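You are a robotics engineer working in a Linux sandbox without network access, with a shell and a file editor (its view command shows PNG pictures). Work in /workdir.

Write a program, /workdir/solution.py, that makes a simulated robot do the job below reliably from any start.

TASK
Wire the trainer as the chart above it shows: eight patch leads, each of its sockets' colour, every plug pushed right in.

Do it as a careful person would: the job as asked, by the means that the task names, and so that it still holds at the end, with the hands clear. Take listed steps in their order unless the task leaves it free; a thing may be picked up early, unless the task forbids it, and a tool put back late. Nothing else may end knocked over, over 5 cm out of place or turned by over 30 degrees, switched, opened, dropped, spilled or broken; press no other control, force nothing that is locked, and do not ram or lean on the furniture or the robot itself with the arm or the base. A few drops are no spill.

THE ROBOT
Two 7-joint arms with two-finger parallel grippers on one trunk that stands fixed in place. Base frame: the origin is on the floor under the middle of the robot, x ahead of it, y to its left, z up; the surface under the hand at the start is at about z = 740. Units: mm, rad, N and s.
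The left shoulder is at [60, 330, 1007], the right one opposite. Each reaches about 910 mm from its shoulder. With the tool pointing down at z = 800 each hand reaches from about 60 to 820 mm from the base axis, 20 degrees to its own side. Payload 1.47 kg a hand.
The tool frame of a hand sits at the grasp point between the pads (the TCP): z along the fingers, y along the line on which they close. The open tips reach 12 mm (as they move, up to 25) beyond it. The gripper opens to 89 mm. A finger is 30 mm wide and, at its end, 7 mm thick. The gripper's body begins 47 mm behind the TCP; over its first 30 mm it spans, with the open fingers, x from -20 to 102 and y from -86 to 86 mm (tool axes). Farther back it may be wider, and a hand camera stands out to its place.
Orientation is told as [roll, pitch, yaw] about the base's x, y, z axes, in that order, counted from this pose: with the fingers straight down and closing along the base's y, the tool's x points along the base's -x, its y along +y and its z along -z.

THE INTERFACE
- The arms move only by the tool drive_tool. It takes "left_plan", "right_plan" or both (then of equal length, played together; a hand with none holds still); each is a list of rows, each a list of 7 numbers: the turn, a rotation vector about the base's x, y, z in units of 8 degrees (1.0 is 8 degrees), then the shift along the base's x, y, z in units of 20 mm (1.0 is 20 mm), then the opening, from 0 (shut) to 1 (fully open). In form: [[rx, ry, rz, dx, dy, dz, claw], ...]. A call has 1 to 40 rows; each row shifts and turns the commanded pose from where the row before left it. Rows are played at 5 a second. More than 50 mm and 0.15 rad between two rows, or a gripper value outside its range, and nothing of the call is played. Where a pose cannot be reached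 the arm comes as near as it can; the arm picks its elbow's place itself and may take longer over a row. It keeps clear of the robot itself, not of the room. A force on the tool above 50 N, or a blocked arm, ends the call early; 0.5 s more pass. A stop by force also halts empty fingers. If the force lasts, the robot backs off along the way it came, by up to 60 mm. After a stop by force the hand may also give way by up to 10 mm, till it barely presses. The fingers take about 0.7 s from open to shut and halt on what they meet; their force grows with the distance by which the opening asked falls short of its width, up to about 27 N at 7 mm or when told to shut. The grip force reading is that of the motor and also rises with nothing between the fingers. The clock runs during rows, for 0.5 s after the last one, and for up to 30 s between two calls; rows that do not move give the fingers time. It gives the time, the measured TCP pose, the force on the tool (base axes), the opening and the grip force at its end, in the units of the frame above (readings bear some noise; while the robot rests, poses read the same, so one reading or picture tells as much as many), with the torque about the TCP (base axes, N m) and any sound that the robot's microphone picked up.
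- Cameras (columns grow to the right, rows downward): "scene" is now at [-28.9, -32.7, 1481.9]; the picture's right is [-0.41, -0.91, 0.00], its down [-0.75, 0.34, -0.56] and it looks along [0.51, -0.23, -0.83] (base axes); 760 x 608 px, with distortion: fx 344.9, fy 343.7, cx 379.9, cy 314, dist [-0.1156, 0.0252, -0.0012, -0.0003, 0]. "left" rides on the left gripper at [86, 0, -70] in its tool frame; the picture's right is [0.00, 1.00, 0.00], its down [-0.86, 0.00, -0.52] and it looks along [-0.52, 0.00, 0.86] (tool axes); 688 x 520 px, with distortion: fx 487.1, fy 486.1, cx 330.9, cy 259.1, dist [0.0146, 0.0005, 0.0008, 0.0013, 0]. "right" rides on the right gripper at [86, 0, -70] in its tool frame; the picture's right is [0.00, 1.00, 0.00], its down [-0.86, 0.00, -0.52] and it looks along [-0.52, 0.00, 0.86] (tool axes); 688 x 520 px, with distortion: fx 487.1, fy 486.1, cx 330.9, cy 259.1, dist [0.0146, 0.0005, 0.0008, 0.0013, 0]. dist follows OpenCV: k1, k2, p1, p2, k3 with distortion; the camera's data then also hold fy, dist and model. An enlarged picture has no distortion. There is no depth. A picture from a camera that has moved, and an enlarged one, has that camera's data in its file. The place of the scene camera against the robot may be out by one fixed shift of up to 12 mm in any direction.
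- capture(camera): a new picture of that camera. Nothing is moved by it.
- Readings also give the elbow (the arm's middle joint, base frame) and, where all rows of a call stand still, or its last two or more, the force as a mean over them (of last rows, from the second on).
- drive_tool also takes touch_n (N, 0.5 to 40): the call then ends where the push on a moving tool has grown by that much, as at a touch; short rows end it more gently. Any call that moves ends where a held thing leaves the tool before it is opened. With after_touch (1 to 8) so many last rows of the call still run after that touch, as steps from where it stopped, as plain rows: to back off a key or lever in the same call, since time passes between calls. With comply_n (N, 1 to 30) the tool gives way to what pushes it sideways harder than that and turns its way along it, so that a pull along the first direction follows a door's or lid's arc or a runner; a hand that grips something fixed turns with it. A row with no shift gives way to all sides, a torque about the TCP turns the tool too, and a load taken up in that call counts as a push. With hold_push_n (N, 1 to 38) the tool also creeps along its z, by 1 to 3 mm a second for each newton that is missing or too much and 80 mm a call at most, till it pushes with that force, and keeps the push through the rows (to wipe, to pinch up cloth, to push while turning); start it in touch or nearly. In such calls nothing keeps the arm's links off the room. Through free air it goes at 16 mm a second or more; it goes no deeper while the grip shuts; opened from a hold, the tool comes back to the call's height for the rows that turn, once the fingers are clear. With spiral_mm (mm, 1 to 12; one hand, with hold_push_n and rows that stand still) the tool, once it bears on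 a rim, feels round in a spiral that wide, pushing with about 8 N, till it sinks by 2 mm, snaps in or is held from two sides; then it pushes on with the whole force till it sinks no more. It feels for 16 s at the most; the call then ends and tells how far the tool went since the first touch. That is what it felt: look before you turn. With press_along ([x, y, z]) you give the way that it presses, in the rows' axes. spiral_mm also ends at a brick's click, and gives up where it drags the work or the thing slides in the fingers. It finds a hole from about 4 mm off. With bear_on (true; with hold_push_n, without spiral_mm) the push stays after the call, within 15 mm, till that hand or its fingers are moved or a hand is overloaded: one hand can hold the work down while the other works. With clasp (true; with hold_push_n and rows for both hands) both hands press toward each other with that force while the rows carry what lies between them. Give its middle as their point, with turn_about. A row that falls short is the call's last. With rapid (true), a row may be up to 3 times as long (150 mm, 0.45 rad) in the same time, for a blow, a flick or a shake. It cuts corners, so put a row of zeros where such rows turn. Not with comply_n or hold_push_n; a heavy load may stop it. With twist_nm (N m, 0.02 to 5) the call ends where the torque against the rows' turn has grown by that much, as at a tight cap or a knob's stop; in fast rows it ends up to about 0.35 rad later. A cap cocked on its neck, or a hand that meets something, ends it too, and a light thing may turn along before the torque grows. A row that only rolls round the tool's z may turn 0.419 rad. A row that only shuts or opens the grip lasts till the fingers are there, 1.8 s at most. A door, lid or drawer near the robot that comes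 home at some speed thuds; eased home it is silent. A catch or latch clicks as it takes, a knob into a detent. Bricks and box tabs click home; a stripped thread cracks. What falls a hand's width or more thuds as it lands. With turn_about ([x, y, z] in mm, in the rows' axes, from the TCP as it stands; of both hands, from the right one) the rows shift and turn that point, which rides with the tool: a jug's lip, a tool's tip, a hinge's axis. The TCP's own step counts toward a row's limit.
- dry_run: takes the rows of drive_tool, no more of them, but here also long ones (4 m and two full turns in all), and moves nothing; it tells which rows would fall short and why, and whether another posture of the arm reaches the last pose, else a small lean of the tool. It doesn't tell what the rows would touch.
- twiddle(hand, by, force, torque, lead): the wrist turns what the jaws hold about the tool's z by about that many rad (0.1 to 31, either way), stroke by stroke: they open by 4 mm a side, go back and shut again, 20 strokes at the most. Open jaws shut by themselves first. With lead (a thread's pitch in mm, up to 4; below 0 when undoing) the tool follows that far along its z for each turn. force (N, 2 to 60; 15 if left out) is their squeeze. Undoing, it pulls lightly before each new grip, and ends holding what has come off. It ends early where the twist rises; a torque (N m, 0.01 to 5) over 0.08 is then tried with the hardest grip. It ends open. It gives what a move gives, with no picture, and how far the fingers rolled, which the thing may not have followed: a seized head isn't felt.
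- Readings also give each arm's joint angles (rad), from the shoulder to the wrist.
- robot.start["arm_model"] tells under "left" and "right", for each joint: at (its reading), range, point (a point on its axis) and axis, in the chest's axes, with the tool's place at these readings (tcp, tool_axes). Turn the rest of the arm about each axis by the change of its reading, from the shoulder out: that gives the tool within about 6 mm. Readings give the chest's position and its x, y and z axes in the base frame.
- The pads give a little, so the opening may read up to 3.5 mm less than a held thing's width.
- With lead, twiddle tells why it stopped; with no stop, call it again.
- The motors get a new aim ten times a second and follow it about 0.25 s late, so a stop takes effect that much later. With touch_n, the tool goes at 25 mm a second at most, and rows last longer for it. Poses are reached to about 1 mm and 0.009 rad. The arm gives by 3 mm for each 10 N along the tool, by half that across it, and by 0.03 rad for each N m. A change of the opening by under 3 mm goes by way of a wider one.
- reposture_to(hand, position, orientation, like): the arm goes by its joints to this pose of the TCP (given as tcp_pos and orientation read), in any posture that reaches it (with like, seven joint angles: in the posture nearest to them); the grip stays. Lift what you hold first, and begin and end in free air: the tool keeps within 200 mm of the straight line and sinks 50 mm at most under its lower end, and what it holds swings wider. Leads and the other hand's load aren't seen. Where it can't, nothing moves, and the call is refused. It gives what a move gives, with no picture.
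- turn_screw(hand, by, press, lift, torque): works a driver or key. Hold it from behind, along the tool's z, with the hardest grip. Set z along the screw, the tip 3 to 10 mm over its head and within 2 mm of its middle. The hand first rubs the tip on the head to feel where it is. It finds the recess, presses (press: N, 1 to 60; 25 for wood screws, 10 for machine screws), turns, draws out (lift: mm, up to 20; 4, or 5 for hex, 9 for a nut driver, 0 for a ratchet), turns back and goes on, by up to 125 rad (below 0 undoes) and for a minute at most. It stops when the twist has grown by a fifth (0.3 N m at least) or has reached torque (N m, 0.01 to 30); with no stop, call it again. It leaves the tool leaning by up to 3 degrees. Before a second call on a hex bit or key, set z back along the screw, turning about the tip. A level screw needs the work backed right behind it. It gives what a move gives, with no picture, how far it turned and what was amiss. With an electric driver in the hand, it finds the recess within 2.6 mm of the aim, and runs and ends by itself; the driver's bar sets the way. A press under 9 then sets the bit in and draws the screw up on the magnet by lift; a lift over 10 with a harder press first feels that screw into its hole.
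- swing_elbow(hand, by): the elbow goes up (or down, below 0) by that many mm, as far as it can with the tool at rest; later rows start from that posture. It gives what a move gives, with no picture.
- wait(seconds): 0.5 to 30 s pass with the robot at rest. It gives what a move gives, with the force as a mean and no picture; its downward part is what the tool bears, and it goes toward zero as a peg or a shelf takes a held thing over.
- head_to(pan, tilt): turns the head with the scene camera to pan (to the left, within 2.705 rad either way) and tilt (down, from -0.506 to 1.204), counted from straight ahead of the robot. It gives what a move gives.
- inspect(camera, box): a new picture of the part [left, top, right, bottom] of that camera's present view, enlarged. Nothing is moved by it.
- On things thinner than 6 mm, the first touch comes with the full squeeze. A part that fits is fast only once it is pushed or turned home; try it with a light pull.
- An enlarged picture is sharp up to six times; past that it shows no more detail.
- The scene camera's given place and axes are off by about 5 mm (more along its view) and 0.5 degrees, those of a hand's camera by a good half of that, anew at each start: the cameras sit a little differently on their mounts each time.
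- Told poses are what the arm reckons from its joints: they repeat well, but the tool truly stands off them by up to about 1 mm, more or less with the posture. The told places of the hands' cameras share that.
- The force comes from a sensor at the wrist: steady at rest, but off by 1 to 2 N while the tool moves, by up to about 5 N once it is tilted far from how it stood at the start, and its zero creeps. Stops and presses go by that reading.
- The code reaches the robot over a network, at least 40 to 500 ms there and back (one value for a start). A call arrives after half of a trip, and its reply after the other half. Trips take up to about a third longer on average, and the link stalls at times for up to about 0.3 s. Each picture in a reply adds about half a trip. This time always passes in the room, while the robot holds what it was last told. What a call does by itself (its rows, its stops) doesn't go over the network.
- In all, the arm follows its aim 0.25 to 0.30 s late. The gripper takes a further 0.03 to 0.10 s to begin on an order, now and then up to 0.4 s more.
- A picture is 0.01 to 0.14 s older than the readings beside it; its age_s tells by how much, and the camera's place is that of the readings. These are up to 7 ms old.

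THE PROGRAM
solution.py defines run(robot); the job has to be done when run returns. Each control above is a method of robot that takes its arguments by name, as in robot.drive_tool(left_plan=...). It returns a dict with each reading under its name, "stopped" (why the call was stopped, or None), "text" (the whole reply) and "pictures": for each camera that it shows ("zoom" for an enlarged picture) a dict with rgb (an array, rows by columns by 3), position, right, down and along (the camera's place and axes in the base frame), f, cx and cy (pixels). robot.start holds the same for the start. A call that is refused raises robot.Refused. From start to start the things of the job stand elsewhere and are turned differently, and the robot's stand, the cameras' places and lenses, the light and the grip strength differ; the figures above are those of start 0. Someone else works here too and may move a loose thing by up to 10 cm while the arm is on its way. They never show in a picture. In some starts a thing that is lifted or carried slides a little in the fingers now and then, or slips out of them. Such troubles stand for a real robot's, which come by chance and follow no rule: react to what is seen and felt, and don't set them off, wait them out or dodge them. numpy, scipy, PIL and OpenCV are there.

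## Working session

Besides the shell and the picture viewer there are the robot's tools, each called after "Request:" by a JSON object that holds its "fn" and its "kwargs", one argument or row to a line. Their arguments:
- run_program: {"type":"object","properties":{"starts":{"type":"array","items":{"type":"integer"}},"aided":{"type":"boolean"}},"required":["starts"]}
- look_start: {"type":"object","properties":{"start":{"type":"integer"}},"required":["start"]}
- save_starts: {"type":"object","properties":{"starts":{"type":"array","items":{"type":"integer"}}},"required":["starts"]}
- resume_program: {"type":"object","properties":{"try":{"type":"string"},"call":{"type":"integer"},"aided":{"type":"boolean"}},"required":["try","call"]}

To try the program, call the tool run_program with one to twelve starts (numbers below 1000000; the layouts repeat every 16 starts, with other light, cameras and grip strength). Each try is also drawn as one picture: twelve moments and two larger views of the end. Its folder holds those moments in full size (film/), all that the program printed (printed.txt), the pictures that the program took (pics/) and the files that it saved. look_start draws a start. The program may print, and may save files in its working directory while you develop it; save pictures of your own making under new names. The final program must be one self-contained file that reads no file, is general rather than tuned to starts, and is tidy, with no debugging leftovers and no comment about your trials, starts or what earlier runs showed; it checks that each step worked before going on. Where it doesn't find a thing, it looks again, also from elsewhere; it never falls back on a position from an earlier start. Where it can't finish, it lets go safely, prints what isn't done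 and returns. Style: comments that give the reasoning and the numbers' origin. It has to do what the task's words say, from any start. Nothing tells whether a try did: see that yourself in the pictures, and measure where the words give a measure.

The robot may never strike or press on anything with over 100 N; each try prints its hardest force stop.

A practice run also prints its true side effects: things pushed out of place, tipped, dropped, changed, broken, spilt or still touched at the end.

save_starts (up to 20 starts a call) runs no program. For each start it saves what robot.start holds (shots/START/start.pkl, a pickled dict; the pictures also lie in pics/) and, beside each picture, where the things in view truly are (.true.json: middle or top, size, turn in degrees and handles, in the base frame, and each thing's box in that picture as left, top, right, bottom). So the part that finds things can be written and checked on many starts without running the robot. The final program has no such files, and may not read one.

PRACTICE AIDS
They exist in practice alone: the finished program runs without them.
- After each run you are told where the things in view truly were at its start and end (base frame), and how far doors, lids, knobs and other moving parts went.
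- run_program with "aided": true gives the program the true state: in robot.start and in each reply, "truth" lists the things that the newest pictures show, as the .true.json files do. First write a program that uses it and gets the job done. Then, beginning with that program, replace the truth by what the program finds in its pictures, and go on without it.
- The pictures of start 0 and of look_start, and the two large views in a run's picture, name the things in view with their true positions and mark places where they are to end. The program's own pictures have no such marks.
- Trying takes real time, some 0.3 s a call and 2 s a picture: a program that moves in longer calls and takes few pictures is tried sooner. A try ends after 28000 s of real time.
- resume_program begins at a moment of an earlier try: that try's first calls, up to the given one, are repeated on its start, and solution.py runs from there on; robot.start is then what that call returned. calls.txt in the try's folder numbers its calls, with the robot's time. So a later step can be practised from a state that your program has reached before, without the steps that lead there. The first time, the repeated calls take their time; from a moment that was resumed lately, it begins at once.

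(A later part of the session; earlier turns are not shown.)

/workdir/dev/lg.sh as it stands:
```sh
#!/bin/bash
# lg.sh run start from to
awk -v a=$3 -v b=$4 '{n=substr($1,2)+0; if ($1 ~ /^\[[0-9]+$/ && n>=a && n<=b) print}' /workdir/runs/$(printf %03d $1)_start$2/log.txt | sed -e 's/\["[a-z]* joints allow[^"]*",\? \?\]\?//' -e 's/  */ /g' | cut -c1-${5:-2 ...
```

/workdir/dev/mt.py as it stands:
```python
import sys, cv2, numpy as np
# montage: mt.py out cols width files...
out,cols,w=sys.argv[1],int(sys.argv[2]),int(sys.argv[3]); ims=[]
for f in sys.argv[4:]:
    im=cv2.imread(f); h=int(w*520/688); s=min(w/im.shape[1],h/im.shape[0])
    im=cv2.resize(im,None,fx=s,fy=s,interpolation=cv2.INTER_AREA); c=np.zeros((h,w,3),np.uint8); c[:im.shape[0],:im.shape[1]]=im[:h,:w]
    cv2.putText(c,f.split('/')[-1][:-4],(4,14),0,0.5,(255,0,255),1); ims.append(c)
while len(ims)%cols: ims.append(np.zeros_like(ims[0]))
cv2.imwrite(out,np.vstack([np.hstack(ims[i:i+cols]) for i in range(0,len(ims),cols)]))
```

```bash
cd /workdir; sed -n 850,1100p src/60_job.py
```

```text
        # Before anything else is laid beside it, it is noted where the free plug came to lie.
        if self.next_lead() is not lead:
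            self.find_free_plug(lead)

    # ---- a lead's second end ----

    def find_free_plug(self, lead):
        """Note where the free plug of a lead with one plug in lies. False if it isn't found.

        Other plugs of its colour may lie near it. It is one that wasn't known as a loose lead's, to
        which the cord can be traced from the socket, and near where it should be. Waiting leads of the
        same colour claim their own plugs by the same signs. Doubts count as mm off that place: 150 is
        the most for a sure plug, and 300 for any."""
        bench, loose = self.bench, [p for p in self.litter.plugs if not self.owned(p)]

        def doubts(owner, view, found):
            seated = seated_plug(bench, self.anchor(owner), lead.colour)
            return [min(150, np.linalg.norm(p.face - owner.free.face)) + 100 * (1 - p.outline) + 4 * min(misfit, 25)
                    + any(p.matches(q) for q in loose) * (60 if misfit < 25 else 1000)
                    + 1000 * (np.linalg.norm(p.at(PLUG_LEN) - seated.at(PLUG_LEN)) > CORD_LEN + 10)
                    for p, misfit in zip(found, cord_misfits(view, seated, found))]

        # The fingers hide what lies beyond the middle of a picture, so that is aimed at the socket's row.
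        x, y = SOCKETS[self.anchor(lead), 0] - 50, SOCKETS[self.anchor(lead), 1]
        middle = (y + bench.local(lead.free.face)[1]) / 2
        best = (300, None)
        for spot, distance, tilts in (((x, middle), 370, (10, 25)), ((x, middle), 440, (30, 15)),
                                      ((x, y + 90), 470, (10, 25)), ((x, y - 90), 470, (10, 25))):
            view, found = self.survey(spot, distance, tilts=tilts)
            found = [p for p in found if p.colour == lead.colour and p.outline > 0.5]
            if found:
                owners = self.waiting(lead.colour)
                table = np.array([doubts(owner, view, found) for owner in owners])
                table = np.where(table < [[300 if owner is lead else 150] for owner in owners], table, 300)
                DEV_log("free plug doubts", [o.lower for o in owners], table.round().tolist())  # DEV
                for i, j in zip(*linear_sum_assignment(table)):
                    DEV_log("free plug", owners[i].lower, bench.local(found[j].face), found[j].pin, "expected", bench.local(owners[i].free.face), owners[i].free.pin)  # DEV
                    if table[i, j] < 150:
                        owners[i].free = found[j]
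                    if owners[i] is lead and table[i, j] < best[0]:
                        best = (table[i, j], found[j])
            # A doubtful plug is accepted only when all pictures have shown no better one.
            if best[0] < 150:
                break
        lead.free = best[1] or lead.free
        return best[1] is not None

    def tail(self, socket):
        return seated_plug(self.bench, socket).at(PLUG_LEN)

    def carrying_poses(self, plug, way):
        return [shifted(grasp_pose(plug, self.bench), 40 * UP), hanging_pose(self.bench, way.ready(plug), plug.pin, READY)]

    def plan_carrying(self, plug, way, anchor):
        """A plan for taking the free plug of the lead in socket `anchor` to another socket."""
        if camera_room(self.bench, plug, anchor) < 12:
            return Plan.none(way.hand)
        plan = self.plan_taking(way.hand, plug, USUAL, self.carrying_poses(plug, way))
        return self.rig.link(plan, way.plan, self.tail(anchor))

    def take_as_it_lies(self, plug, ways, anchor):
        """Take a free plug by the usual grip. Returns it and its way in, or None if there is no room for that."""
        best = (np.inf, None)
        options = [(cost + way.cost / 2 + (way.hand in self.rig.parked) / 2, grip, way)
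                   for cost, grip in self.grips(plug) for way in ways if cost < 4 and not self.failures(plug)]
        for cost, grip, way in sorted(options, key=lambda o: o[0]):
            plan = self.plan_carrying(plug, way, anchor) if cost < best[0] - 0.5 else Plan.none(way.hand)
            if plan.cost < 9 and cost + plan.cost / 2 < best[0]:
                best = (cost + plan.cost / 2, (grip, way, plan))
        if best[1]:
            grip, way, plan = best[1]
            self.take(plug, grip, plan)
            return plug, way
        return None

    def take_by_berth(self, lead, ways, berths):
        """Take a free plug by a steep grip, and change to the usual one at a berth. Returns the plug as it lay
        there and its way in, or None if there is no way."""
        rig, plug, anchor = self.rig, lead.free, self.anchor(lead)
        for way in sorted(ways, key=lambda way: way.cost + (way.hand in rig.parked)):
            for place, grip, poses, plan in self.moves(plug, berths, lambda place: self.plan_carrying(
                    place, way, anchor).cost < 6, [way.hand], to_change=True):
                onward = [grasp_pose(place, self.bench), *self.carrying_poses(place, way)]
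                plan = rig.link(rig.extend(plan, onward), way.plan, self.tail(anchor))
                if plan.cost < 9:
                    DEV_log("berth", plug.colour, self.bench.local(plug.face), plug.pin, "to", self.bench.local(place.face), place.pin, tuple(grip), plan.cost)  # DEV
                    self.tried.append(place)
                    self.take(plug, grip, plan)
                    self.carry(way.hand, plug, poses)
                    self.litter, lead.free = self.litter.without(self.bench, plug, 0), place
                    self.change_grip(way.hand, place)
                    return place, way
        return None

    def lay_again(self, lead, seconds):
        """The last resort where a free plug can't be taken: pull the other one out, lift the lead by it and lay
        it anew. The free plug may lie on the trainer, so it is lifted 130 mm higher than from the bench.
        Returns False if there is no way to do that."""
        rig, bench, anchor = self.rig, self.bench, self.anchor(lead)
        litter, below = self.litter.without(bench, lead.free, 0), bench.point([-150, SOCKETS[anchor, 1], 0])
        for way, heading in itertools.product(self.ways_in(anchor), HEADINGS):
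            level, top = (hanging_pose(bench, below, way.heading(heading), height) for height in (READY, HANG + 130))
            laying = self.plan_laying(lead, rig.plan(way.hand, [level, top]), [top], way, seconds, litter)
            if laying:
                plan = rig.link(self.plan_unplugging(way), laying.plan, below)
                if plan.cost < 9:
                    DEV_log("lay again", way.hand, way.azimuth, round(plan.cost, 1), round(laying.cost, 1), bench.local(laying.free.face), laying.free.pin)  # DEV
                    self.unplug(way, plan)
                    rig.swivel(laying.plan, below)
                    self.go(way.hand, laying.lift, 25, touch_n=6.0)
                    self.litter = litter
                    self.lay_and_insert(lead, way, laying)
                    return True
        return False

    def second_end(self, lead):
        anchor, bench = self.anchor(lead), self.bench
        found = self.find_free_plug(lead)
        plug, ways = lead.free, self.ways_in(lead.upper + lead.lower - anchor)
        rest = self.litter.without(bench, plug, 0)
        berths = self.berths(lead, rest)
        taken = found and (self.take_as_it_lies(plug, ways, anchor) or self.take_by_berth(lead, ways, berths))
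        if not taken:
            if lead.setbacks > lead.laid_after + 4 and self.lay_again(lead, ways):
                return
            place = found and self.move_plug(plug, berths, lambda place: any(
                self.plan_carrying(place, way, anchor).cost < 6 for way in ways))
            # A plug that isn't in sight most likely hangs over the bench's edge. Held by its cord,
            # a plug can be laid only near its socket, and the cord then springs it 20 mm further out.
            near = plug.face if found else bench.point([BENCH_FRONT - 120, SOCKETS[anchor, 1], 0])
            place = place or self.pull_cord(seated_plug(bench, anchor, lead.colour), near, self.berths(lead, rest, (30, 55), -195))
            if place:
                self.litter, lead.free = rest, place
            else:
                lead.setbacks += 2      # nothing has changed, so there is little hope in looking again
            raise Setback("the free %s plug couldn't be taken as it lay" % lead.colour)
        plug, way = taken
        poses = self.carrying_poses(plug, way)
        if cord_overhead(self.rig.look(way.hand)):
            # As the hand turns, the cord would hook on to the camera and pull its other plug out. Drawn nearly
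            # straight, it slips off sideways; and the turn is made by feel.
            pull = (plug.at(PLUG_LEN) - self.tail(anchor)) * [1, 1, 0]
            taut = shifted(self.rig.aim[way.hand], (CORD_LEN - 40) * unit(pull) - pull)
            poses = [taut, shifted(taut, 100 * UP), poses[-1], way.entry()]
            DEV_log("cord overhead", pull)  # DEV
        self.carry(way.hand, plug, poses)
        self.litter = rest
        self.rig.swivel(way.plan, self.tail(anchor))
        self.insert(way)

    # ---- the whole job ----

    def agenda(self):
        """The leads that wait with one plug in, the last laid first, and the others in the order of their lower
        sockets: the two middle ones, then the right half outward and the left. So each hand comes in over
        empty sockets."""
        todo = [lead for lead in self.leads if not {lead.upper, lead.lower} <= self.plugged and lead.setbacks < PATIENCE]
        waiting = [lead for lead in reversed(self.waiting()) if lead in todo]
        return waiting, sorted((lead for lead in todo if lead not in waiting), key=lambda lead: LOWER_ORDER.index(lead.lower))

    def next_lead(self):
        """A lead is finished as soon as its loop will cover no empty socket and no other lead lies on it."""
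        waiting, fresh = self.agenda()
        ready = [lead for lead in waiting[:1] if not any(other.lower in lead.span for other in fresh)]
        return (ready + fresh + [None])[0]

    def get_clear(self, lead):
        """After a setback: put down what is held, and take the fingers out of the leads."""
        rig = self.rig
        for hand in set(HANDS) - rig.parked:
            if self.holding(hand):
                self.attempt(self.set_aside, hand, lead, tidy=False)
            # A plug that has slipped may still hang from the fingers by its cord.
            if rig.claw[hand] == 0 and rig.width(hand) > 1:
                self.attempt(self.let_go, hand, lead, tidy=False)
            if rig.claw[hand] == 0:
                rig.grip(hand, RELEASE)
            if self.bench and self.bench.gap(rig.pose(hand)[0]) < 130:
                self.withdraw(hand)

    def withdraw(self, hand):
        """Draw the fingers back along themselves and lift them, by feel, since one may be in a loop of cord.
        Where that holds them, they try again a little to each side."""
        rig, pose = self.rig, self.rig.aim[hand]
        for aside in (0, 30, -30):
            start = shifted(pose, aside * pose[1][:, 1] + abs(aside) / 2 * UP)
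            back = shifted(start, -70 * pose[1][:, 2] + 10 * UP)
            if rig.drive(hand, [start, back, shifted(back, 40 * UP)], 125, touch_n=5.0):
                break

    def attempt(self, step, *args, tidy=True):
        """Do a step. False after a setback."""
        try:
            step(*args)
            return True
        except Exception as setback:
            DEV_log("SETBACK", setback if isinstance(setback, Setback) else "BUG " + __import__("traceback").format_exc())  # DEV
            self.trouble = setback
            if tidy:
                self.attempt(self.get_clear, *(args or [None]), tidy=False)
            return False

    def wire(self):
        while self.next_lead():
            lead = self.next_lead()
            DEV_log("=== lead", lead.upper, lead.lower, self.anchor(lead))  # DEV
            lead.setbacks += not self.attempt(self.first_end if self.anchor(lead) is None else self.second_end, lead)
            while self.left_in and lead.setbacks < PATIENCE:
                lead.setbacks += not self.attempt(self.insert_again, lead)
            self.left_in = None
            DEV_shot(self)  # DEV
            # A plug that is pulled out pops.
            if "pop" in self.rig.sounds or not self.next_lead():
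                self.attempt(self.check_sockets)

    def run(self):
        if all(any(self.attempt(step) for _ in range(3)) for step in (self.find_bench, self.learn_chart)):
            # The right hand works first, and may lay a plug on the left: see what lies there.
            self.attempt(self.survey, (-80, 230), tidy=False)
            self.wire()
        for hand in HANDS if self.bench else ():
            any(self.attempt(self.park, hand, tidy=False) for _ in range(2))
        DEV_shot(self)  # DEV
        empty = sorted(set(range(16)) - self.plugged)
        if empty:
            print("Not done: no plug in " + ", ".join("%s socket %d" % (("upper", "lower")[s // 8], s % 8 + 1) for s in empty)
                  + " (counted from the left). Last trouble: %s." % self.trouble)
        else:
            print("All eight leads are in.")


def run(robot):
    Job(robot).run()
```

```bash
cd /workdir; dev/lg.sh 23 99 272 345 190 | grep -vE "drive_tool|capture|reposture|inspect" | head -70
```

```text
[274 549s 993r] swivel 0.8 0.2 [ 0.14 0.92 1.11 1.27 -1. 1.91 -0.4 ] [-0.41 1.14 1.43 1.39 -0.61 1.03 -1.83]
[275 552s 1004r] FORCE drop
[280 558s 1017r] SETBACK the green plug slipped out of the fingers
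[283 564s 1026r] shot
[283 564s 1026r] === lead 5 14 14
[287 569s 1033r] survey [ -80. -206.] y(-215,-132) 0.84 c0/0 g(54,-223) 0.91 c0/0 g(86,-203) 0.86 c0/0 g(-161,-191) 0.90 c0/0
[287 569s 1034r] free plug doubts [12, 14] [[300.0, 300.0, 23.0], [300.0, 300.0, 226.0]]
[287 569s 1034r] free plug 12 [-161. -191.73 6.5 ] [-0.05 -1. 0. ] expected [-160.71 -191.52 6.5 ] [-0.05 -1. 0. ]
[287 569s 1034r] free plug 14 [ 86.3 -203.75 6.5 ] [-0.54 0.84 0. ] expected [-150. -307. 6.5] [-0. -1. 0.]
[291 575s 1042r] survey [ -80. -206.] y(-215,-131) 0.86 c0/0 g(54,-223) 0.93 c0/0 g(86,-202) 0.93 c0/0 g(-161,-191) 0.95 c0/0
[291 575s 1043r] free plug doubts [12, 14] [[300.0, 300.0, 19.0], [300.0, 300.0, 221.0]]
[291 575s 1043r] free plug 12 [-161.32 -191.07 6.5 ] [-0.06 -1. 0. ] expected [-161. -191.73 6.5 ] [-0.05 -1. 0. ]
[291 575s 1043r] free plug 14 [ 86.01 -202.8 6.5 ] [-0.54 0.84 0. ] expected [-150. -307. 6.5] [-0. -1. 0.]
[295 582s 1052r] survey [-80. -15.] r(-150,127) 0.91 c0/0 r(-189,132) 0.91 c0/0 y(-124,224) 0.91 c99/0 y(-215,-131) 0.90 c0/0 y(-159,231) 0.91 c84/0 g(-160,-190) 0.96 c0/0 g(54,-222) 0.90 c0
[295 582s 1053r] free plug doubts [12, 14] [[19.0, 300.0], [202.0, 300.0]]
[295 582s 1053r] free plug 12 [-160.49 -190.61 6.5 ] [-0.05 -1. 0. ] expected [-161.32 -191.07 6.5 ] [-0.06 -1. 0. ]
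[295 582s 1053r] free plug 14 [ 54.86 -222.27 6.5 ] [-0.54 0.84 0. ] expected [-150. -307. 6.5] [-0. -1. 0.]
[299 588s 1059r] survey [ -80. -195.] y(-215,-132) 0.94 c0/0 g(54,-223) 0.94 c0/0 g(85,-202) 0.95 c0/0 g(-161,-191) 0.93 c0/0
[299 588s 1060r] free plug doubts [12, 14] [[300.0, 300.0, 32.0], [300.0, 300.0, 223.0]]
[299 588s 1060r] free plug 12 [-161.31 -191.67 6.5 ] [-0.06 -1. 0. ] expected [-160.49 -190.61 6.5 ] [-0.05 -1. 0. ]
[299 588s 1060r] free plug 14 [ 85.93 -202.98 6.5 ] [-0.54 0.84 0. ] expected [-150. -307. 6.5] [-0. -1. 0.]
[299 588s 1060r] way in 5 left (np.float64(0.5), 40)
[299 588s 1060r] way in 5 right (np.float64(1.7), -47)
[303 594s 1068r] survey [ -80. -105.] r(-150,125) 0.90 c0/0 r(-190,130) 0.91 c0/0 y(-216,-132) 0.93 c0/0 g(53,-222) 0.91 c0/0 g(-161,-191) 0.96 c0/0 g(85,-203) 0.78 c0/0
[303 594s 1068r] SETBACK the free green plug couldn't be taken as it lay
[304 594s 1071r] shot
[304 594s 1071r] === lead 5 14 14
[308 600s 1077r] survey [ -80. -206.] y(-215,-132) 0.82 c0/0 g(-160,-191) 0.85 c0/0 g(86,-204) 0.85 c0/0 g(54,-223) 0.90 c0/0
[308 600s 1078r] free plug doubts [12, 14] [[29.0, 300.0, 300.0], [231.0, 300.0, 300.0]]
[308 600s 1078r] free plug 12 [-160.55 -191.94 6.5 ] [-0.06 -1. 0. ] expected [-161.31 -191.67 6.5 ] [-0.06 -1. 0. ]
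[308 600s 1078r] free plug 14 [ 86.52 -204.12 6.5 ] [-0.55 0.84 0. ] expected [-150. -307. 6.5] [-0. -1. 0.]
[312 606s 1085r] survey [ -80. -206.] y(-215,-132) 0.86 c0/0 g(54,-223) 0.93 c0/0 g(85,-203) 0.93 c0/0 g(-160,-191) 0.94 c0/0
[312 606s 1086r] free plug doubts [12, 14] [[300.0, 300.0, 20.0], [300.0, 300.0, 222.0]]
[312 606s 1086r] free plug 12 [-160.97 -191.83 6.5 ] [-0.05 -1. 0. ] expected [-160.55 -191.94 6.5 ] [-0.06 -1. 0. ]
[312 606s 1086r] free plug 14 [ 85.98 -203.27 6.5 ] [-0.54 0.84 0. ] expected [-150. -307. 6.5] [-0. -1. 0.]
[316 613s 1095r] survey [-80. -15.] r(-150,126) 0.93 c0/0 r(-189,131) 0.91 c0/0 y(-215,-132) 0.91 c0/0 y(-125,224) 0.89 c96/0 y(-159,230) 0.90 c83/0 g(-160,-191) 0.97 c0/0 g(54,-222) 0.91 c0
[316 613s 1096r] free plug doubts [12, 14] [[18.0, 300.0, 300.0], [201.0, 300.0, 291.0]]
[316 613s 1096r] free plug 12 [-160.58 -191.09 6.5 ] [-0.05 -1. 0. ] expected [-160.97 -191.83 6.5 ] [-0.05 -1. 0. ]
[316 613s 1096r] free plug 14 [ 117.8 -240.17 6.5 ] [ 0.71 -0.7 0. ] expected [-150. -307. 6.5] [-0. -1. 0.]
[320 620s 1102r] survey [ -80. -195.] y(-215,-132) 0.94 c0/0 g(54,-223) 0.94 c0/0 g(86,-203) 0.94 c0/0 g(-160,-191) 0.94 c0/0
[320 620s 1102r] free plug doubts [12, 14] [[300.0, 300.0, 30.0], [300.0, 300.0, 222.0]]
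[320 620s 1102r] free plug 12 [-160.81 -191.56 6.5 ] [-0.06 -1. 0. ] expected [-160.58 -191.09 6.5 ] [-0.05 -1. 0. ]
[320 620s 1102r] free plug 14 [ 86.67 -203.18 6.5 ] [-0.53 0.85 0. ] expected [-150. -307. 6.5] [-0. -1. 0.]
[320 620s 1103r] way in 5 left (np.float64(0.6), 40)
[320 620s 1103r] way in 5 right (np.float64(1.8), -70)
[324 627s 1111r] survey [ 44. -173.] g(55,-223) 0.91 c0/0 g(87,-203) 0.91 c0/0 g(-157,-192) 0.68 c0/0
[324 627s 1112r] stretches [([117.0, -245.0], 99.0), ([128.0, -263.0], 99.0), ([85.0, -267.0], 99.0), ([139.0, -281.0], 99.0), ([95.0, -285.0], 99.0), ([107.0, -227.0], 99.0), ([105.0, -303.
[324 627s 1112r] SETBACK the free green plug couldn't be taken as it lay
[325 627s 1114r] shot
[325 627s 1114r] === lead 5 14 14
[329 633s 1119r] survey [ -80. -173.] y(-215,-132) 0.85 c0/0 g(86,-203) 0.85 c0/0 g(-160,-191) 0.93 c0/0 g(54,-223) 0.89 c0/0
[329 633s 1121r] free plug doubts [12, 14] [[300.0, 20.0, 300.0], [300.0, 258.0, 300.0]]
[329 633s 1121r] free plug 12 [-160.61 -191.87 6.5 ] [-0.05 -1. 0. ] expected [-160.81 -191.56 6.5 ] [-0.06 -1. 0. ]
[329 633s 1121r] free plug 14 [ 86.4 -203.43 6.5 ] [-0.54 0.84 0. ] expected [ 117.8 -240.17 6.5 ] [ 0.71 -0.7 0. ]
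[333 639s 1127r] survey [ -80. -173.] y(-216,-131) 0.88 c0/0 g(53,-222) 0.91 c0/0 g(85,-202) 0.91 c0/0 g(-161,-191) 0.94 c0/0
[333 639s 1128r] free plug doubts [12, 14] [[300.0, 300.0, 21.0], [300.0, 300.0, 256.0]]
[333 639s 1128r] free plug 12 [-161.46 -191.37 6.5 ] [-0.05 -1. 0. ] expected [-160.61 -191.87 6.5 ] [-0.05 -1. 0. ]
[333 639s 1128r] free plug 14 [ 85.15 -202.76 6.5 ] [-0.54 0.84 0. ] expected [ 117.8 -240.17 6.5 ] [ 0.71 -0.7 0. ]
[337 646s 1135r] survey [-80. -15.] r(-150,126) 0.93 c0/0 r(-189,131) 0.91 c0/0 y(-124,224) 0.90 c98/0 y(-159,230) 0.90 c84/0 y(-215,-132) 0.93 c0/0 g(-160,-191) 0.97 c0/0 g(54,-222) 0.90 c0
[337 646s 1136r] free plug doubts [12, 14] [[16.0, 300.0, 300.0], [232.0, 300.0, 142.0]]
[337 646s 1136r] free plug 12 [-160.57 -191.28 6.5 ] [-0.05 -1. 0. ] expected [-161.46 -191.37 6.5 ] [-0.05 -1. 0. ]
[337 646s 1136r] free plug 14 [ 118.14 -240.67 6.5 ] [ 0.72 -0.7 0. ] expected [ 117.8 -240.17 6.5 ] [ 0.71 -0.7 0. ]
[337 646s 1136r] way in 5 left (np.float64(0.5), 40)
[337 646s 1136r] way in 5 right (np.float64(1.7), -47)
[341 654s 1144r] survey [ 44. -173.] g(54,-223) 0.90 c0/0 g(86,-203) 0.89 c0/0 g(-158,-192) 0.84 c0/0
[341 654s 1145r] stretches [([117.0, -246.0], 99.0), ([128.0, -264.0], 99.0), ([84.0, -266.0], 99.0), ([139.0, -282.0], 99.0), ([94.0, -284.0], 99.0), ([106.0, -229.0], 99.0), ([104.0, -302.
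[341 654s 1145r] SETBACK the free green plug couldn't be taken as it lay
[342 654s 1148r] shot
[342 654s 1148r] === lead 5 14 14
```

```bash
cd /workdir; python dev/mt.py tmp/a.png 2 760 $(for s in 99 110 100 108; do ls runs/023_start$s/pics/*zoom.png | tail -1; done)
```

```text
(no output)
```

View /workdir/tmp/a.png

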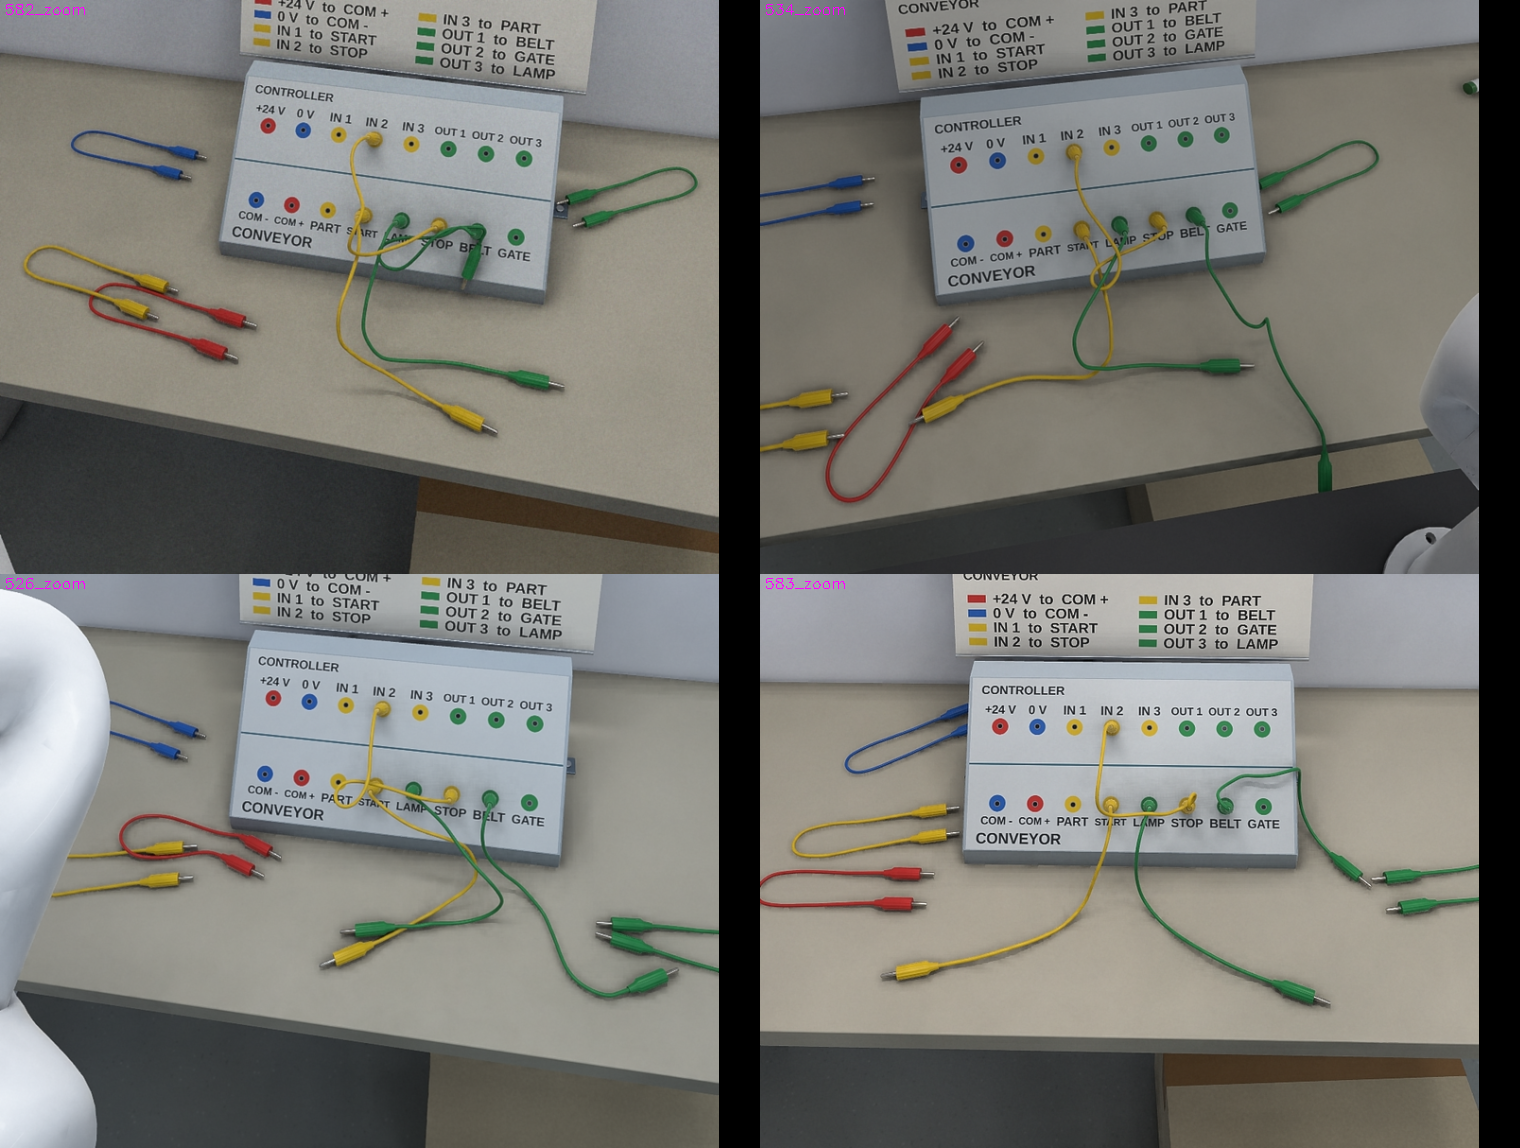

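```bash
cd /workdir; dev/lg.sh 23 110 288 540 200 | grep -vE "drive_tool|capture|reposture|inspect|way in|stage|shot|swivel|doubts|free plug 12|rings" | head -90
```

```text
[291 639s 1096r] FORCE drop
[296 646s 1104r] SETBACK the green plug slipped out of the fingers
[299 653s 1110r] === lead 5 14 14
[303 658s 1115r] survey [ -80. -187.] g(34,-211) 0.89 c0/0 g(-1,-223) 0.93 c0/0 g(-173,-119) 0.84 c0/0
[303 658s 1116r] free plug 14 [ -1.38 -223.09 6.5 ] [-0.32 0.95 0. ] expected [-161.74 -269.72 6.5 ] [-0.05 -1. 0. ]
[307 666s 1124r] survey [ -80. -187.] g(-174,-120) 0.91 c0/0 g(-2,-224) 0.97 c0/0 g(33,-212) 0.96 c0/0
[307 666s 1125r] free plug 14 [ -2.13 -224.11 6.5 ] [-0.32 0.95 0. ] expected [-161.74 -269.72 6.5 ] [-0.05 -1. 0. ]
[311 673s 1133r] survey [-80. -15.] r(-94,171) 0.95 c0/0 r(-123,147) 0.95 c7/7 y(-178,195) 0.97 c43/5 y(-146,278) 0.59 c0/0 y(-184,275) 0.49 c6/0 g(-175,-121) 0.96 c0/0 g(-1,-224) 0.91 c0/0 g(-97,-38)
[311 673s 1134r] free plug 14 [-97.87 -38.34 6.5 ] [0.14 0.99 0. ] expected [-161.74 -269.72 6.5 ] [-0.05 -1. 0. ]
[315 680s 1139r] survey [ -80. -195.] g(-174,-121) 0.97 c0/0 g(-1,-223) 0.97 c0/0 g(34,-211) 0.96 c0/0
[315 680s 1140r] free plug 14 [ -1.55 -223.86 6.5 ] [-0.32 0.95 0. ] expected [-161.74 -269.72 6.5 ] [-0.05 -1. 0. ]
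[315 680s 1141r] move plug green [-97.87 -38.34 6.5 ] to [-210. 67. 6.5] [0. 1. 0.] (60, -35, 19.0, 47.0) 4.777098949976997
[315 680s 1141r] take right green [-97.87 -38.34 6.5 ] [0.14 0.99 0. ] Grip(slant=60, twist=-35, behind=19.0, opening=47.0) (0.18048342317342758, 0.0) 4.777098949976997
[321 694s 1152r] close look []
[323 697s 1156r] close look []
[325 699s 1160r] close look []
[325 699s 1160r] SETBACK the green plug isn't where it was
[327 706s 1168r] === lead 5 14 14
[332 717s 1179r] survey [-80. -72.] r(-123,147) 0.82 c6/7 g(-174,-120) 0.90 c0/0
[336 724s 1189r] survey [-80. -72.] r(-93,170) 0.94 c0/0 r(-123,146) 0.94 c14/13 y(-177,194) 0.90 c47/7 g(-174,-121) 0.93 c0/0 g(34,-212) 0.94 c0/0 g(-1,-224) 0.91 c0/0 g(-95,-37) 0.55 c0/0 b(109,310)
[336 724s 1190r] free plug 14 [-95.62 -37.81 6.5 ] [-0.47 0.88 0. ] expected [-97.87 -38.34 6.5 ] [0.14 0.99 0. ]
[340 732s 1199r] survey [-63. -71.] r(-94,171) 0.85 c0/0 r(-123,147) 0.88 c9/9 y(-177,195) 0.94 c46/5 g(-174,-121) 0.95 c0/0 g(-1,-224) 0.93 c0/0 g(33,-209) 0.80 c0/0
[340 732s 1200r] stretches [([-163.0, -23.0], 99.0), ([-165.0, -46.0], 99.0), ([-168.0, -68.0], 99.0), ([-164.0, -3.0], 99.0), ([-139.0, -118.0], 1.3), ([-166.0, 39.0], 99.0), ([-170.0, -88.0], 99.0),
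[340 732s 1200r] pull cord green [-139. -118. 1.5] to [-195. -202. 6.5] [-0. -1. 0.] (90, 0, np.int64(0), 26.0) 0.7910290583404778
[340 732s 1200r] take right green [-139. -118. 1.5] [0.71 0.71 0. ] Grip(slant=90, twist=0, behind=np.int64(0), opening=26.0) (0.0, 0.0) 0.7910290583404778
[347 753s 1224r] touch [0.77 0.58 0.86]
[348 754s 1228r] closed 0.0 2.4
[351 761s 1242r] SETBACK the free green plug couldn't be taken as it lay
[354 774s 1263r] === lead 5 14 14
[360 786s 1274r] survey [ -80. -154.] g(-174,-120) 0.89 c0/0 g(34,-211) 0.84 c0/0 g(-1,-223) 0.84 c0/0 g(-106,-92) 0.42 c66/0
[360 786s 1276r] free plug 14 [ 34.32 -211.46 6.5 ] [-0.32 0.95 0. ] expected [-195. -202. 6.5] [-0. -1. 0.]
[364 793s 1285r] survey [ -80. -154.] g(-174,-120) 0.95 c0/0 g(33,-212) 0.96 c0/0 g(-2,-224) 0.95 c0/0 g(-112,-119) 0.64 c0/0
[364 793s 1286r] free plug 14 [-112.86 -119.98 6.5 ] [-0.63 -0.78 0. ] expected [-195. -202. 6.5] [-0. -1. 0.]
[368 800s 1294r] survey [-80. -15.] r(-94,171) 0.93 c0/0 r(-123,147) 0.94 c7/8 y(-178,195) 0.97 c45/5 y(-146,277) 0.53 c0/0 g(-175,-121) 0.96 c0/0 g(-1,-224) 0.91 c0/0 b(72,276) 0.84 c0/0
[368 800s 1295r] free plug 14 [ -1.67 -224.2 6.5 ] [-0.32 0.95 0. ] expected [-195. -202. 6.5] [-0. -1. 0.]
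[372 808s 1302r] survey [ -80. -195.] g(-174,-120) 0.97 c0/0 g(-1,-223) 0.97 c0/0 g(34,-211) 0.96 c0/0 g(-103,-81) 0.50 c53/0
[372 808s 1303r] free plug 14 [ -1.76 -223.83 6.5 ] [-0.32 0.95 0. ] expected [-195. -202. 6.5] [-0. -1. 0.]
[372 808s 1303r] move plug green [-112.86 -119.98 6.5 ] to [-150. -292. 6.5] [-0. -1. 0.] (75, 180, 8, 18.5) 1.1003025666578266
[372 808s 1303r] take right green [-112.86 -119.98 6.5 ] [-0.63 -0.78 0. ] Grip(slant=75, twist=180, behind=8, opening=18.5) (0.0, 0.0) 1.1003025666578266
[379 825s 1321r] close look []
[381 827s 1328r] close look []
[383 830s 1335r] close look []
[383 830s 1335r] SETBACK the green plug isn't where it was
[385 837s 1345r] === lead 5 14 14
[390 847s 1354r] survey [ -80. -112.] g(-174,-121) 0.93 c0/0 g(34,-211) 0.82 c0/0 g(-1,-223) 0.88 c0/0
[390 847s 1356r] free plug 14 [ 34.46 -211.2 6.5 ] [-0.33 0.95 0. ] expected [-112.86 -119.98 6.5 ] [-0.63 -0.78 0. ]
[394 854s 1363r] survey [ -80. -112.] r(-123,146) 0.89 c14/13 r(-90,167) 0.55 c0/0 g(-174,-120) 0.93 c0/0 g(-1,-224) 0.93 c0/0 g(33,-211) 0.94 c0/0 g(-114,-121) 0.61 c0/0
[394 854s 1364r] free plug 14 [-114.88 -121.52 6.5 ] [-0.64 -0.77 0. ] expected [-112.86 -119.98 6.5 ] [-0.63 -0.78 0. ]
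[394 854s 1365r] move plug green [-114.88 -121.52 6.5 ] to [-190.87 -275.57 6.5 ] [-0.26 -0.97 0. ] (120, 0, 19.0, 26.0) 4.447876411853485
[394 854s 1365r] take right green [-114.88 -121.52 6.5 ] [-0.64 -0.77 0. ] Grip(slant=120, twist=0, behind=19.0, opening=26.0) (0.0, 0.0) 4.447876411853485
[399 870s 1378r] close look []
[401 872s 1382r] close look []
[403 874s 1387r] close look []
[403 874s 1387r] SETBACK the green plug isn't where it was
[405 881s 1395r] === lead 5 14 14
[410 892s 1405r] survey [ -80. -113.] g(-174,-121) 0.93 c0/0 g(34,-210) 0.88 c0/0 g(-1,-223) 0.85 c0/0 g(-103,-123) 0.51 c63/38
[410 892s 1407r] free plug 14 [-103.71 -123.6 6.5 ] [ 0.3 -0.95 0. ] expected [-114.88 -121.52 6.5 ] [-0.64 -0.77 0. ]
[410 892s 1408r] lay again right -80 1.8 2.0 [-165. -307. 6.5] [-0. -1. 0.]
[416 913s 1424r] unplug 12.4 [-11.72 -1.3 0.08] heard: heard: snapheard: pop
[417 915s 1429r] refused it found no way there; nothing moved
[426 946s 1484r] gripped front 0.4 (64) rear 2.9 (0.082) aside -0.0
[428 952s 1492r] probe (6, 0) from [-15.08 5.63 -0.52] to [-0.46 6.36 -0.05] F [-1.27 -0.66 -0.31]
[428 952s 1492r] gauged -0.0 18.0
[431 954s 1498r] gripped front 0.6 (64) rear 2.8 (0.070) aside -0.0
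[433 960s 1505r] probe (0, 0) from [-8.64 0.81 -1.31] to [ 8.5 -0.34 0.27] F [-3.68 -1.5 2.42]
[438 966s 1513r] push True [15.49 -0.28 -0.34] F [-1.56 -0.34 0.92]
[449 983s 1531r] sockets 3:1.00 11:1.00 12:1.00 13:1.00 14:1.00
[449 983s 1531r] === lead 5 14 14
[453 989s 1537r] survey [ -80. -206.] g(34,-210) 0.86 c0/0 g(-1,-222) 0.93 c0/0 g(-173,-120) 0.85 c0/0
[453 989s 1539r] free plug 14 [ -1.39 -222.92 6.5 ] [-0.32 0.95 0. ] expected [-165. -307. 6.5] [-0. -1. 0.]
[457 996s 1547r] survey [ -80. -206.] g(-174,-120) 0.86 c0/0 g(-1,-223) 0.97 c0/0 g(34,-211) 0.96 c0/0
[457 996s 1548r] free plug 14 [ -1.74 -223.85 6.5 ] [-0.32 0.95 0. ] expected [-165. -307. 6.5] [-0. -1. 0.]
[461 1004s 1557r] survey [-80. -15.] r(-123,147) 0.95 c6/7 r(-93,171) 0.94 c0/0 y(-177,195) 0.97 c44/5 y(-146,278) 0.59 c0/0 y(-187,325) 0.42 c4/0 g(-174,-121) 0.95 c0/0 g(-1,-224) 0.90 c0/0
[461 1004s 1558r] free plug 14 [ -1.68 -224.51 6.5 ] [-0.32 0.95 0. ] expected [-165. -307. 6.5] [-0. -1. 0.]
[465 1011s 1566r] survey [ -80. -195.] g(-174,-121) 0.96 c0/0 g(-1,-224) 0.97 c0/0 g(34,-211) 0.96 c0/0 g(-277,-182) 0.57 c0/0
[465 1011s 1567r] free plug 14 [-277.97 -182.97 6.5 ] [-0.96 -0.27 0. ] expected [-165. -307. 6.5] [-0. -1. 0.]
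[467 1020s 1575r] take left green [-277.97 -182.97 6.5 ] [-0.96 -0.27 0. ] Grip(slant=60.0, twist=0, behind=19.0, opening=26.0) (0.0, 0.0) 0.07081984495899617
[471 1027s 1587r] close look []
[473 1029s 1592r] close look []
[475 1031s 1597r] close look []
[475 1031s 1597r] SETBACK the green plug isn't where it was
[481 1046s 1618r] sockets 3:0.99 11:1.00 12:1.00 13:1.00 14:0.97
```

```bash
cd /workdir; dev/lg.sh 23 108 360 440 200 | grep -vE "drive_tool|capture|reposture|inspect|way in|stage|shot|swivel|doubts|free plug 12" | head -50; echo; dev/lg.sh 23 108 494 600 200 | grep -vE "drive_tool|capture|reposture|inspect|way in|stage|shot|swivel|doubts|free plug 12" | head -50
```

```text
[362 662s 1126r] change grip [-0.26 -0. 2.79]
[364 665s 1131r] touch [0.14 0.1 0.69]
[365 665s 1133r] at hand -21.2 -2.0 8 score 0.70
[366 666s 1134r] follow -23.2 -1.8 8
[368 669s 1138r] touch [-0.12 0.16 0.89]
[369 669s 1139r] at hand -16.3 -1.4 13 score 0.53
[370 671s 1141r] closed 19.0 12.2
[376 687s 1174r] gripped front -5.2 (149) rear 6.1 (0.059) aside 0.0
[376 687s 1174r] rings [1, 2, 4, 5, 6, 9, 10] bench [0.14 2.11 0.63] hole [0. 0. 0.]
[378 689s 1178r] rings [1, 4, 5, 6, 9, 10] bench [0.13 1.87 0.34] hole [0. 0. 0.]
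[380 690s 1182r] rings [1, 2, 4, 5, 6, 9, 10] bench [0.27 2. 0.85] hole [0. 0. 0.]
[381 694s 1190r] SETBACK a cord lies across socket 3
[381 694s 1192r] refused it found no way there; nothing moved
[389 718s 1233r] === lead 3 13 13
[394 729s 1246r] survey [ -80. -156.] y(-167,-178) 0.90 c0/0 g(43,-218) 0.93 c0/0 g(10,-198) 0.95 c0/0 g(-217,-177) 0.88 c0/0 g(-117,-283) 0.82 c0/0 g(-80,-278) 0.76 c72/0
[394 729s 1247r] free plug 13 [-167.43 -178.41 6.5 ] [-0.86 -0.5 0. ] expected [-190.87 -248.57 6.5 ] [-0.26 -0.97 0. ]
[394 729s 1248r] berth yellow [-167.43 -178.41 6.5 ] [-0.86 -0.5 0. ] to [-180. -235. 6.5] [ 0. -1. 0.] (90, 0, 19.0, 26.0) 0.5452622858300036
[394 729s 1248r] take right yellow [-167.43 -178.41 6.5 ] [-0.86 -0.5 0. ] Grip(slant=90, twist=0, behind=19.0, opening=26.0) (0.0, 0.0) 0.5452622858300036
[396 736s 1254r] close look [([1.6, 1.9], np.float64(0.84))]
[399 742s 1260r] touch [ 0.21 -0.3 0.54]
[400 742s 1261r] at hand 0.1 -0.0 -0 score 0.99
[401 743s 1262r] closed 19.0 11.9
[404 753s 1283r] change grip [ 0.49 -0.39 0.99]
[406 755s 1287r] touch [0.59 0.01 1.49]
[407 755s 1289r] at hand -8.9 -0.0 -6 score 0.76
[407 755s 1289r] follow -10.9 -0.1 -6
[409 758s 1294r] touch [ 0.69 -0.31 1.09]
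[410 758s 1296r] at hand -6.7 -0.1 -7 score 0.79
[410 758s 1296r] follow -8.7 -0.2 -7
[412 760s 1301r] touch [ 0.19 -0.15 0.49]
[413 760s 1303r] at hand -7.0 -0.0 -6 score 0.80
[414 762s 1305r] closed 10.0 12.2
[420 775s 1335r] gripped front 0.7 (87) rear 2.1 (0.089) aside -0.0
[420 775s 1335r] rings [0, 1, 2, 3, 5, 9, 10] bench [0.05 2.14 0.57] hole [0.02 0.05 0.02]
[422 780s 1344r] probe (6, 0) from [-14.83 5.93 -0.03] to [-2.22 6.95 0.16] F [-0.35 -1.12 -0.02]
[422 780s 1344r] gauged 1.7 11.8
[425 782s 1350r] gripped front 0.2 (94) rear 1.3 (0.086) aside -0.0
[425 782s 1350r] rings [0, 1, 2, 3, 4, 5, 9, 10] bench [-0.47 1.95 0.07] hole [0.03 0.11 0.03]
[427 787s 1358r] probe (0, 0) from [-8.6 0.32 -1.2 ] to [ 8.37 -0.22 1.26] F [-1.98 -1.15 2.43]
[431 791s 1365r] push True [14.77 -0.17 1.1 ] F [-2.26 -0.52 2.81]
[437 797s 1375r] push True [16.29 0.04 1.01] F [-1.56 0.05 3.43]

[494 925s 1590r] probe (6, 0) from [-14.79 6.09 -0.31] to [-2.07 6.31 -0.12] F [-0.64 -0.5 -0.56]
[494 925s 1590r] gauged 1.6 19.6
[497 927s 1597r] gripped front -0.1 (86) rear 1.1 (0.154) aside 0.0
[497 927s 1597r] rings [4, 5, 6, 7, 14] bench [-0.27 2.74 0.25] hole [-0.05 0.06 -0.05]
[499 932s 1605r] probe (0, 0) from [-8.28 0.68 -0.53] to [ 8.43 -0.63 -0.32] F [-2.55 -2.41 -1.58]
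[504 937s 1616r] push True [15.35 0.02 0.25] F [-2.26 -1.23 1.08]
[513 949s 1634r] survey [ -80. -205.] g(-217,-177) 0.90 c0/0 g(-118,-284) 0.84 c0/0 g(-80,-277) 0.85 c0/0 g(-80,-249) 0.93 c0/0
[513 949s 1635r] free plug 14 [ -80.95 -249.59 6.5 ] [-0.77 -0.64 0. ] expected [-175.87 -305.57 6.5 ] [-0.26 -0.97 0. ]
[517 956s 1646r] survey [ -80. -205.] g(-118,-284) 0.89 c0/0 g(-80,-277) 0.94 c0/0 g(-217,-176) 0.88 c0/0 g(-80,-249) 0.90 c0/0
[517 956s 1647r] free plug 14 [ -80.65 -249.11 6.5 ] [-0.78 -0.63 0. ] expected [-175.87 -305.57 6.5 ] [-0.26 -0.97 0. ]
[521 962s 1655r] survey [-80. -15.] r(-121,227) 0.91 c0/0 r(-84,227) 0.94 c0/0 y(-199,225) 0.96 c0/0 y(6,216) 0.95 c0/0 y(-30,209) 0.95 c0/0 g(-218,-177) 0.96 c0/0 g(-81,-250) 0.93 c0/0 g(-81,-278) 0.
[521 962s 1656r] free plug 14 [ -81.58 -250.32 6.5 ] [-0.77 -0.64 0. ] expected [-175.87 -305.57 6.5 ] [-0.26 -0.97 0. ]
[525 969s 1665r] survey [ -80. -195.] g(-118,-284) 0.95 c0/0 g(-81,-277) 0.96 c0/0 g(-217,-177) 0.94 c0/0 g(-80,-249) 0.95 c0/0
[525 969s 1666r] free plug 14 [ -80.74 -249.69 6.5 ] [-0.77 -0.64 0. ] expected [-175.87 -305.57 6.5 ] [-0.26 -0.97 0. ]
```

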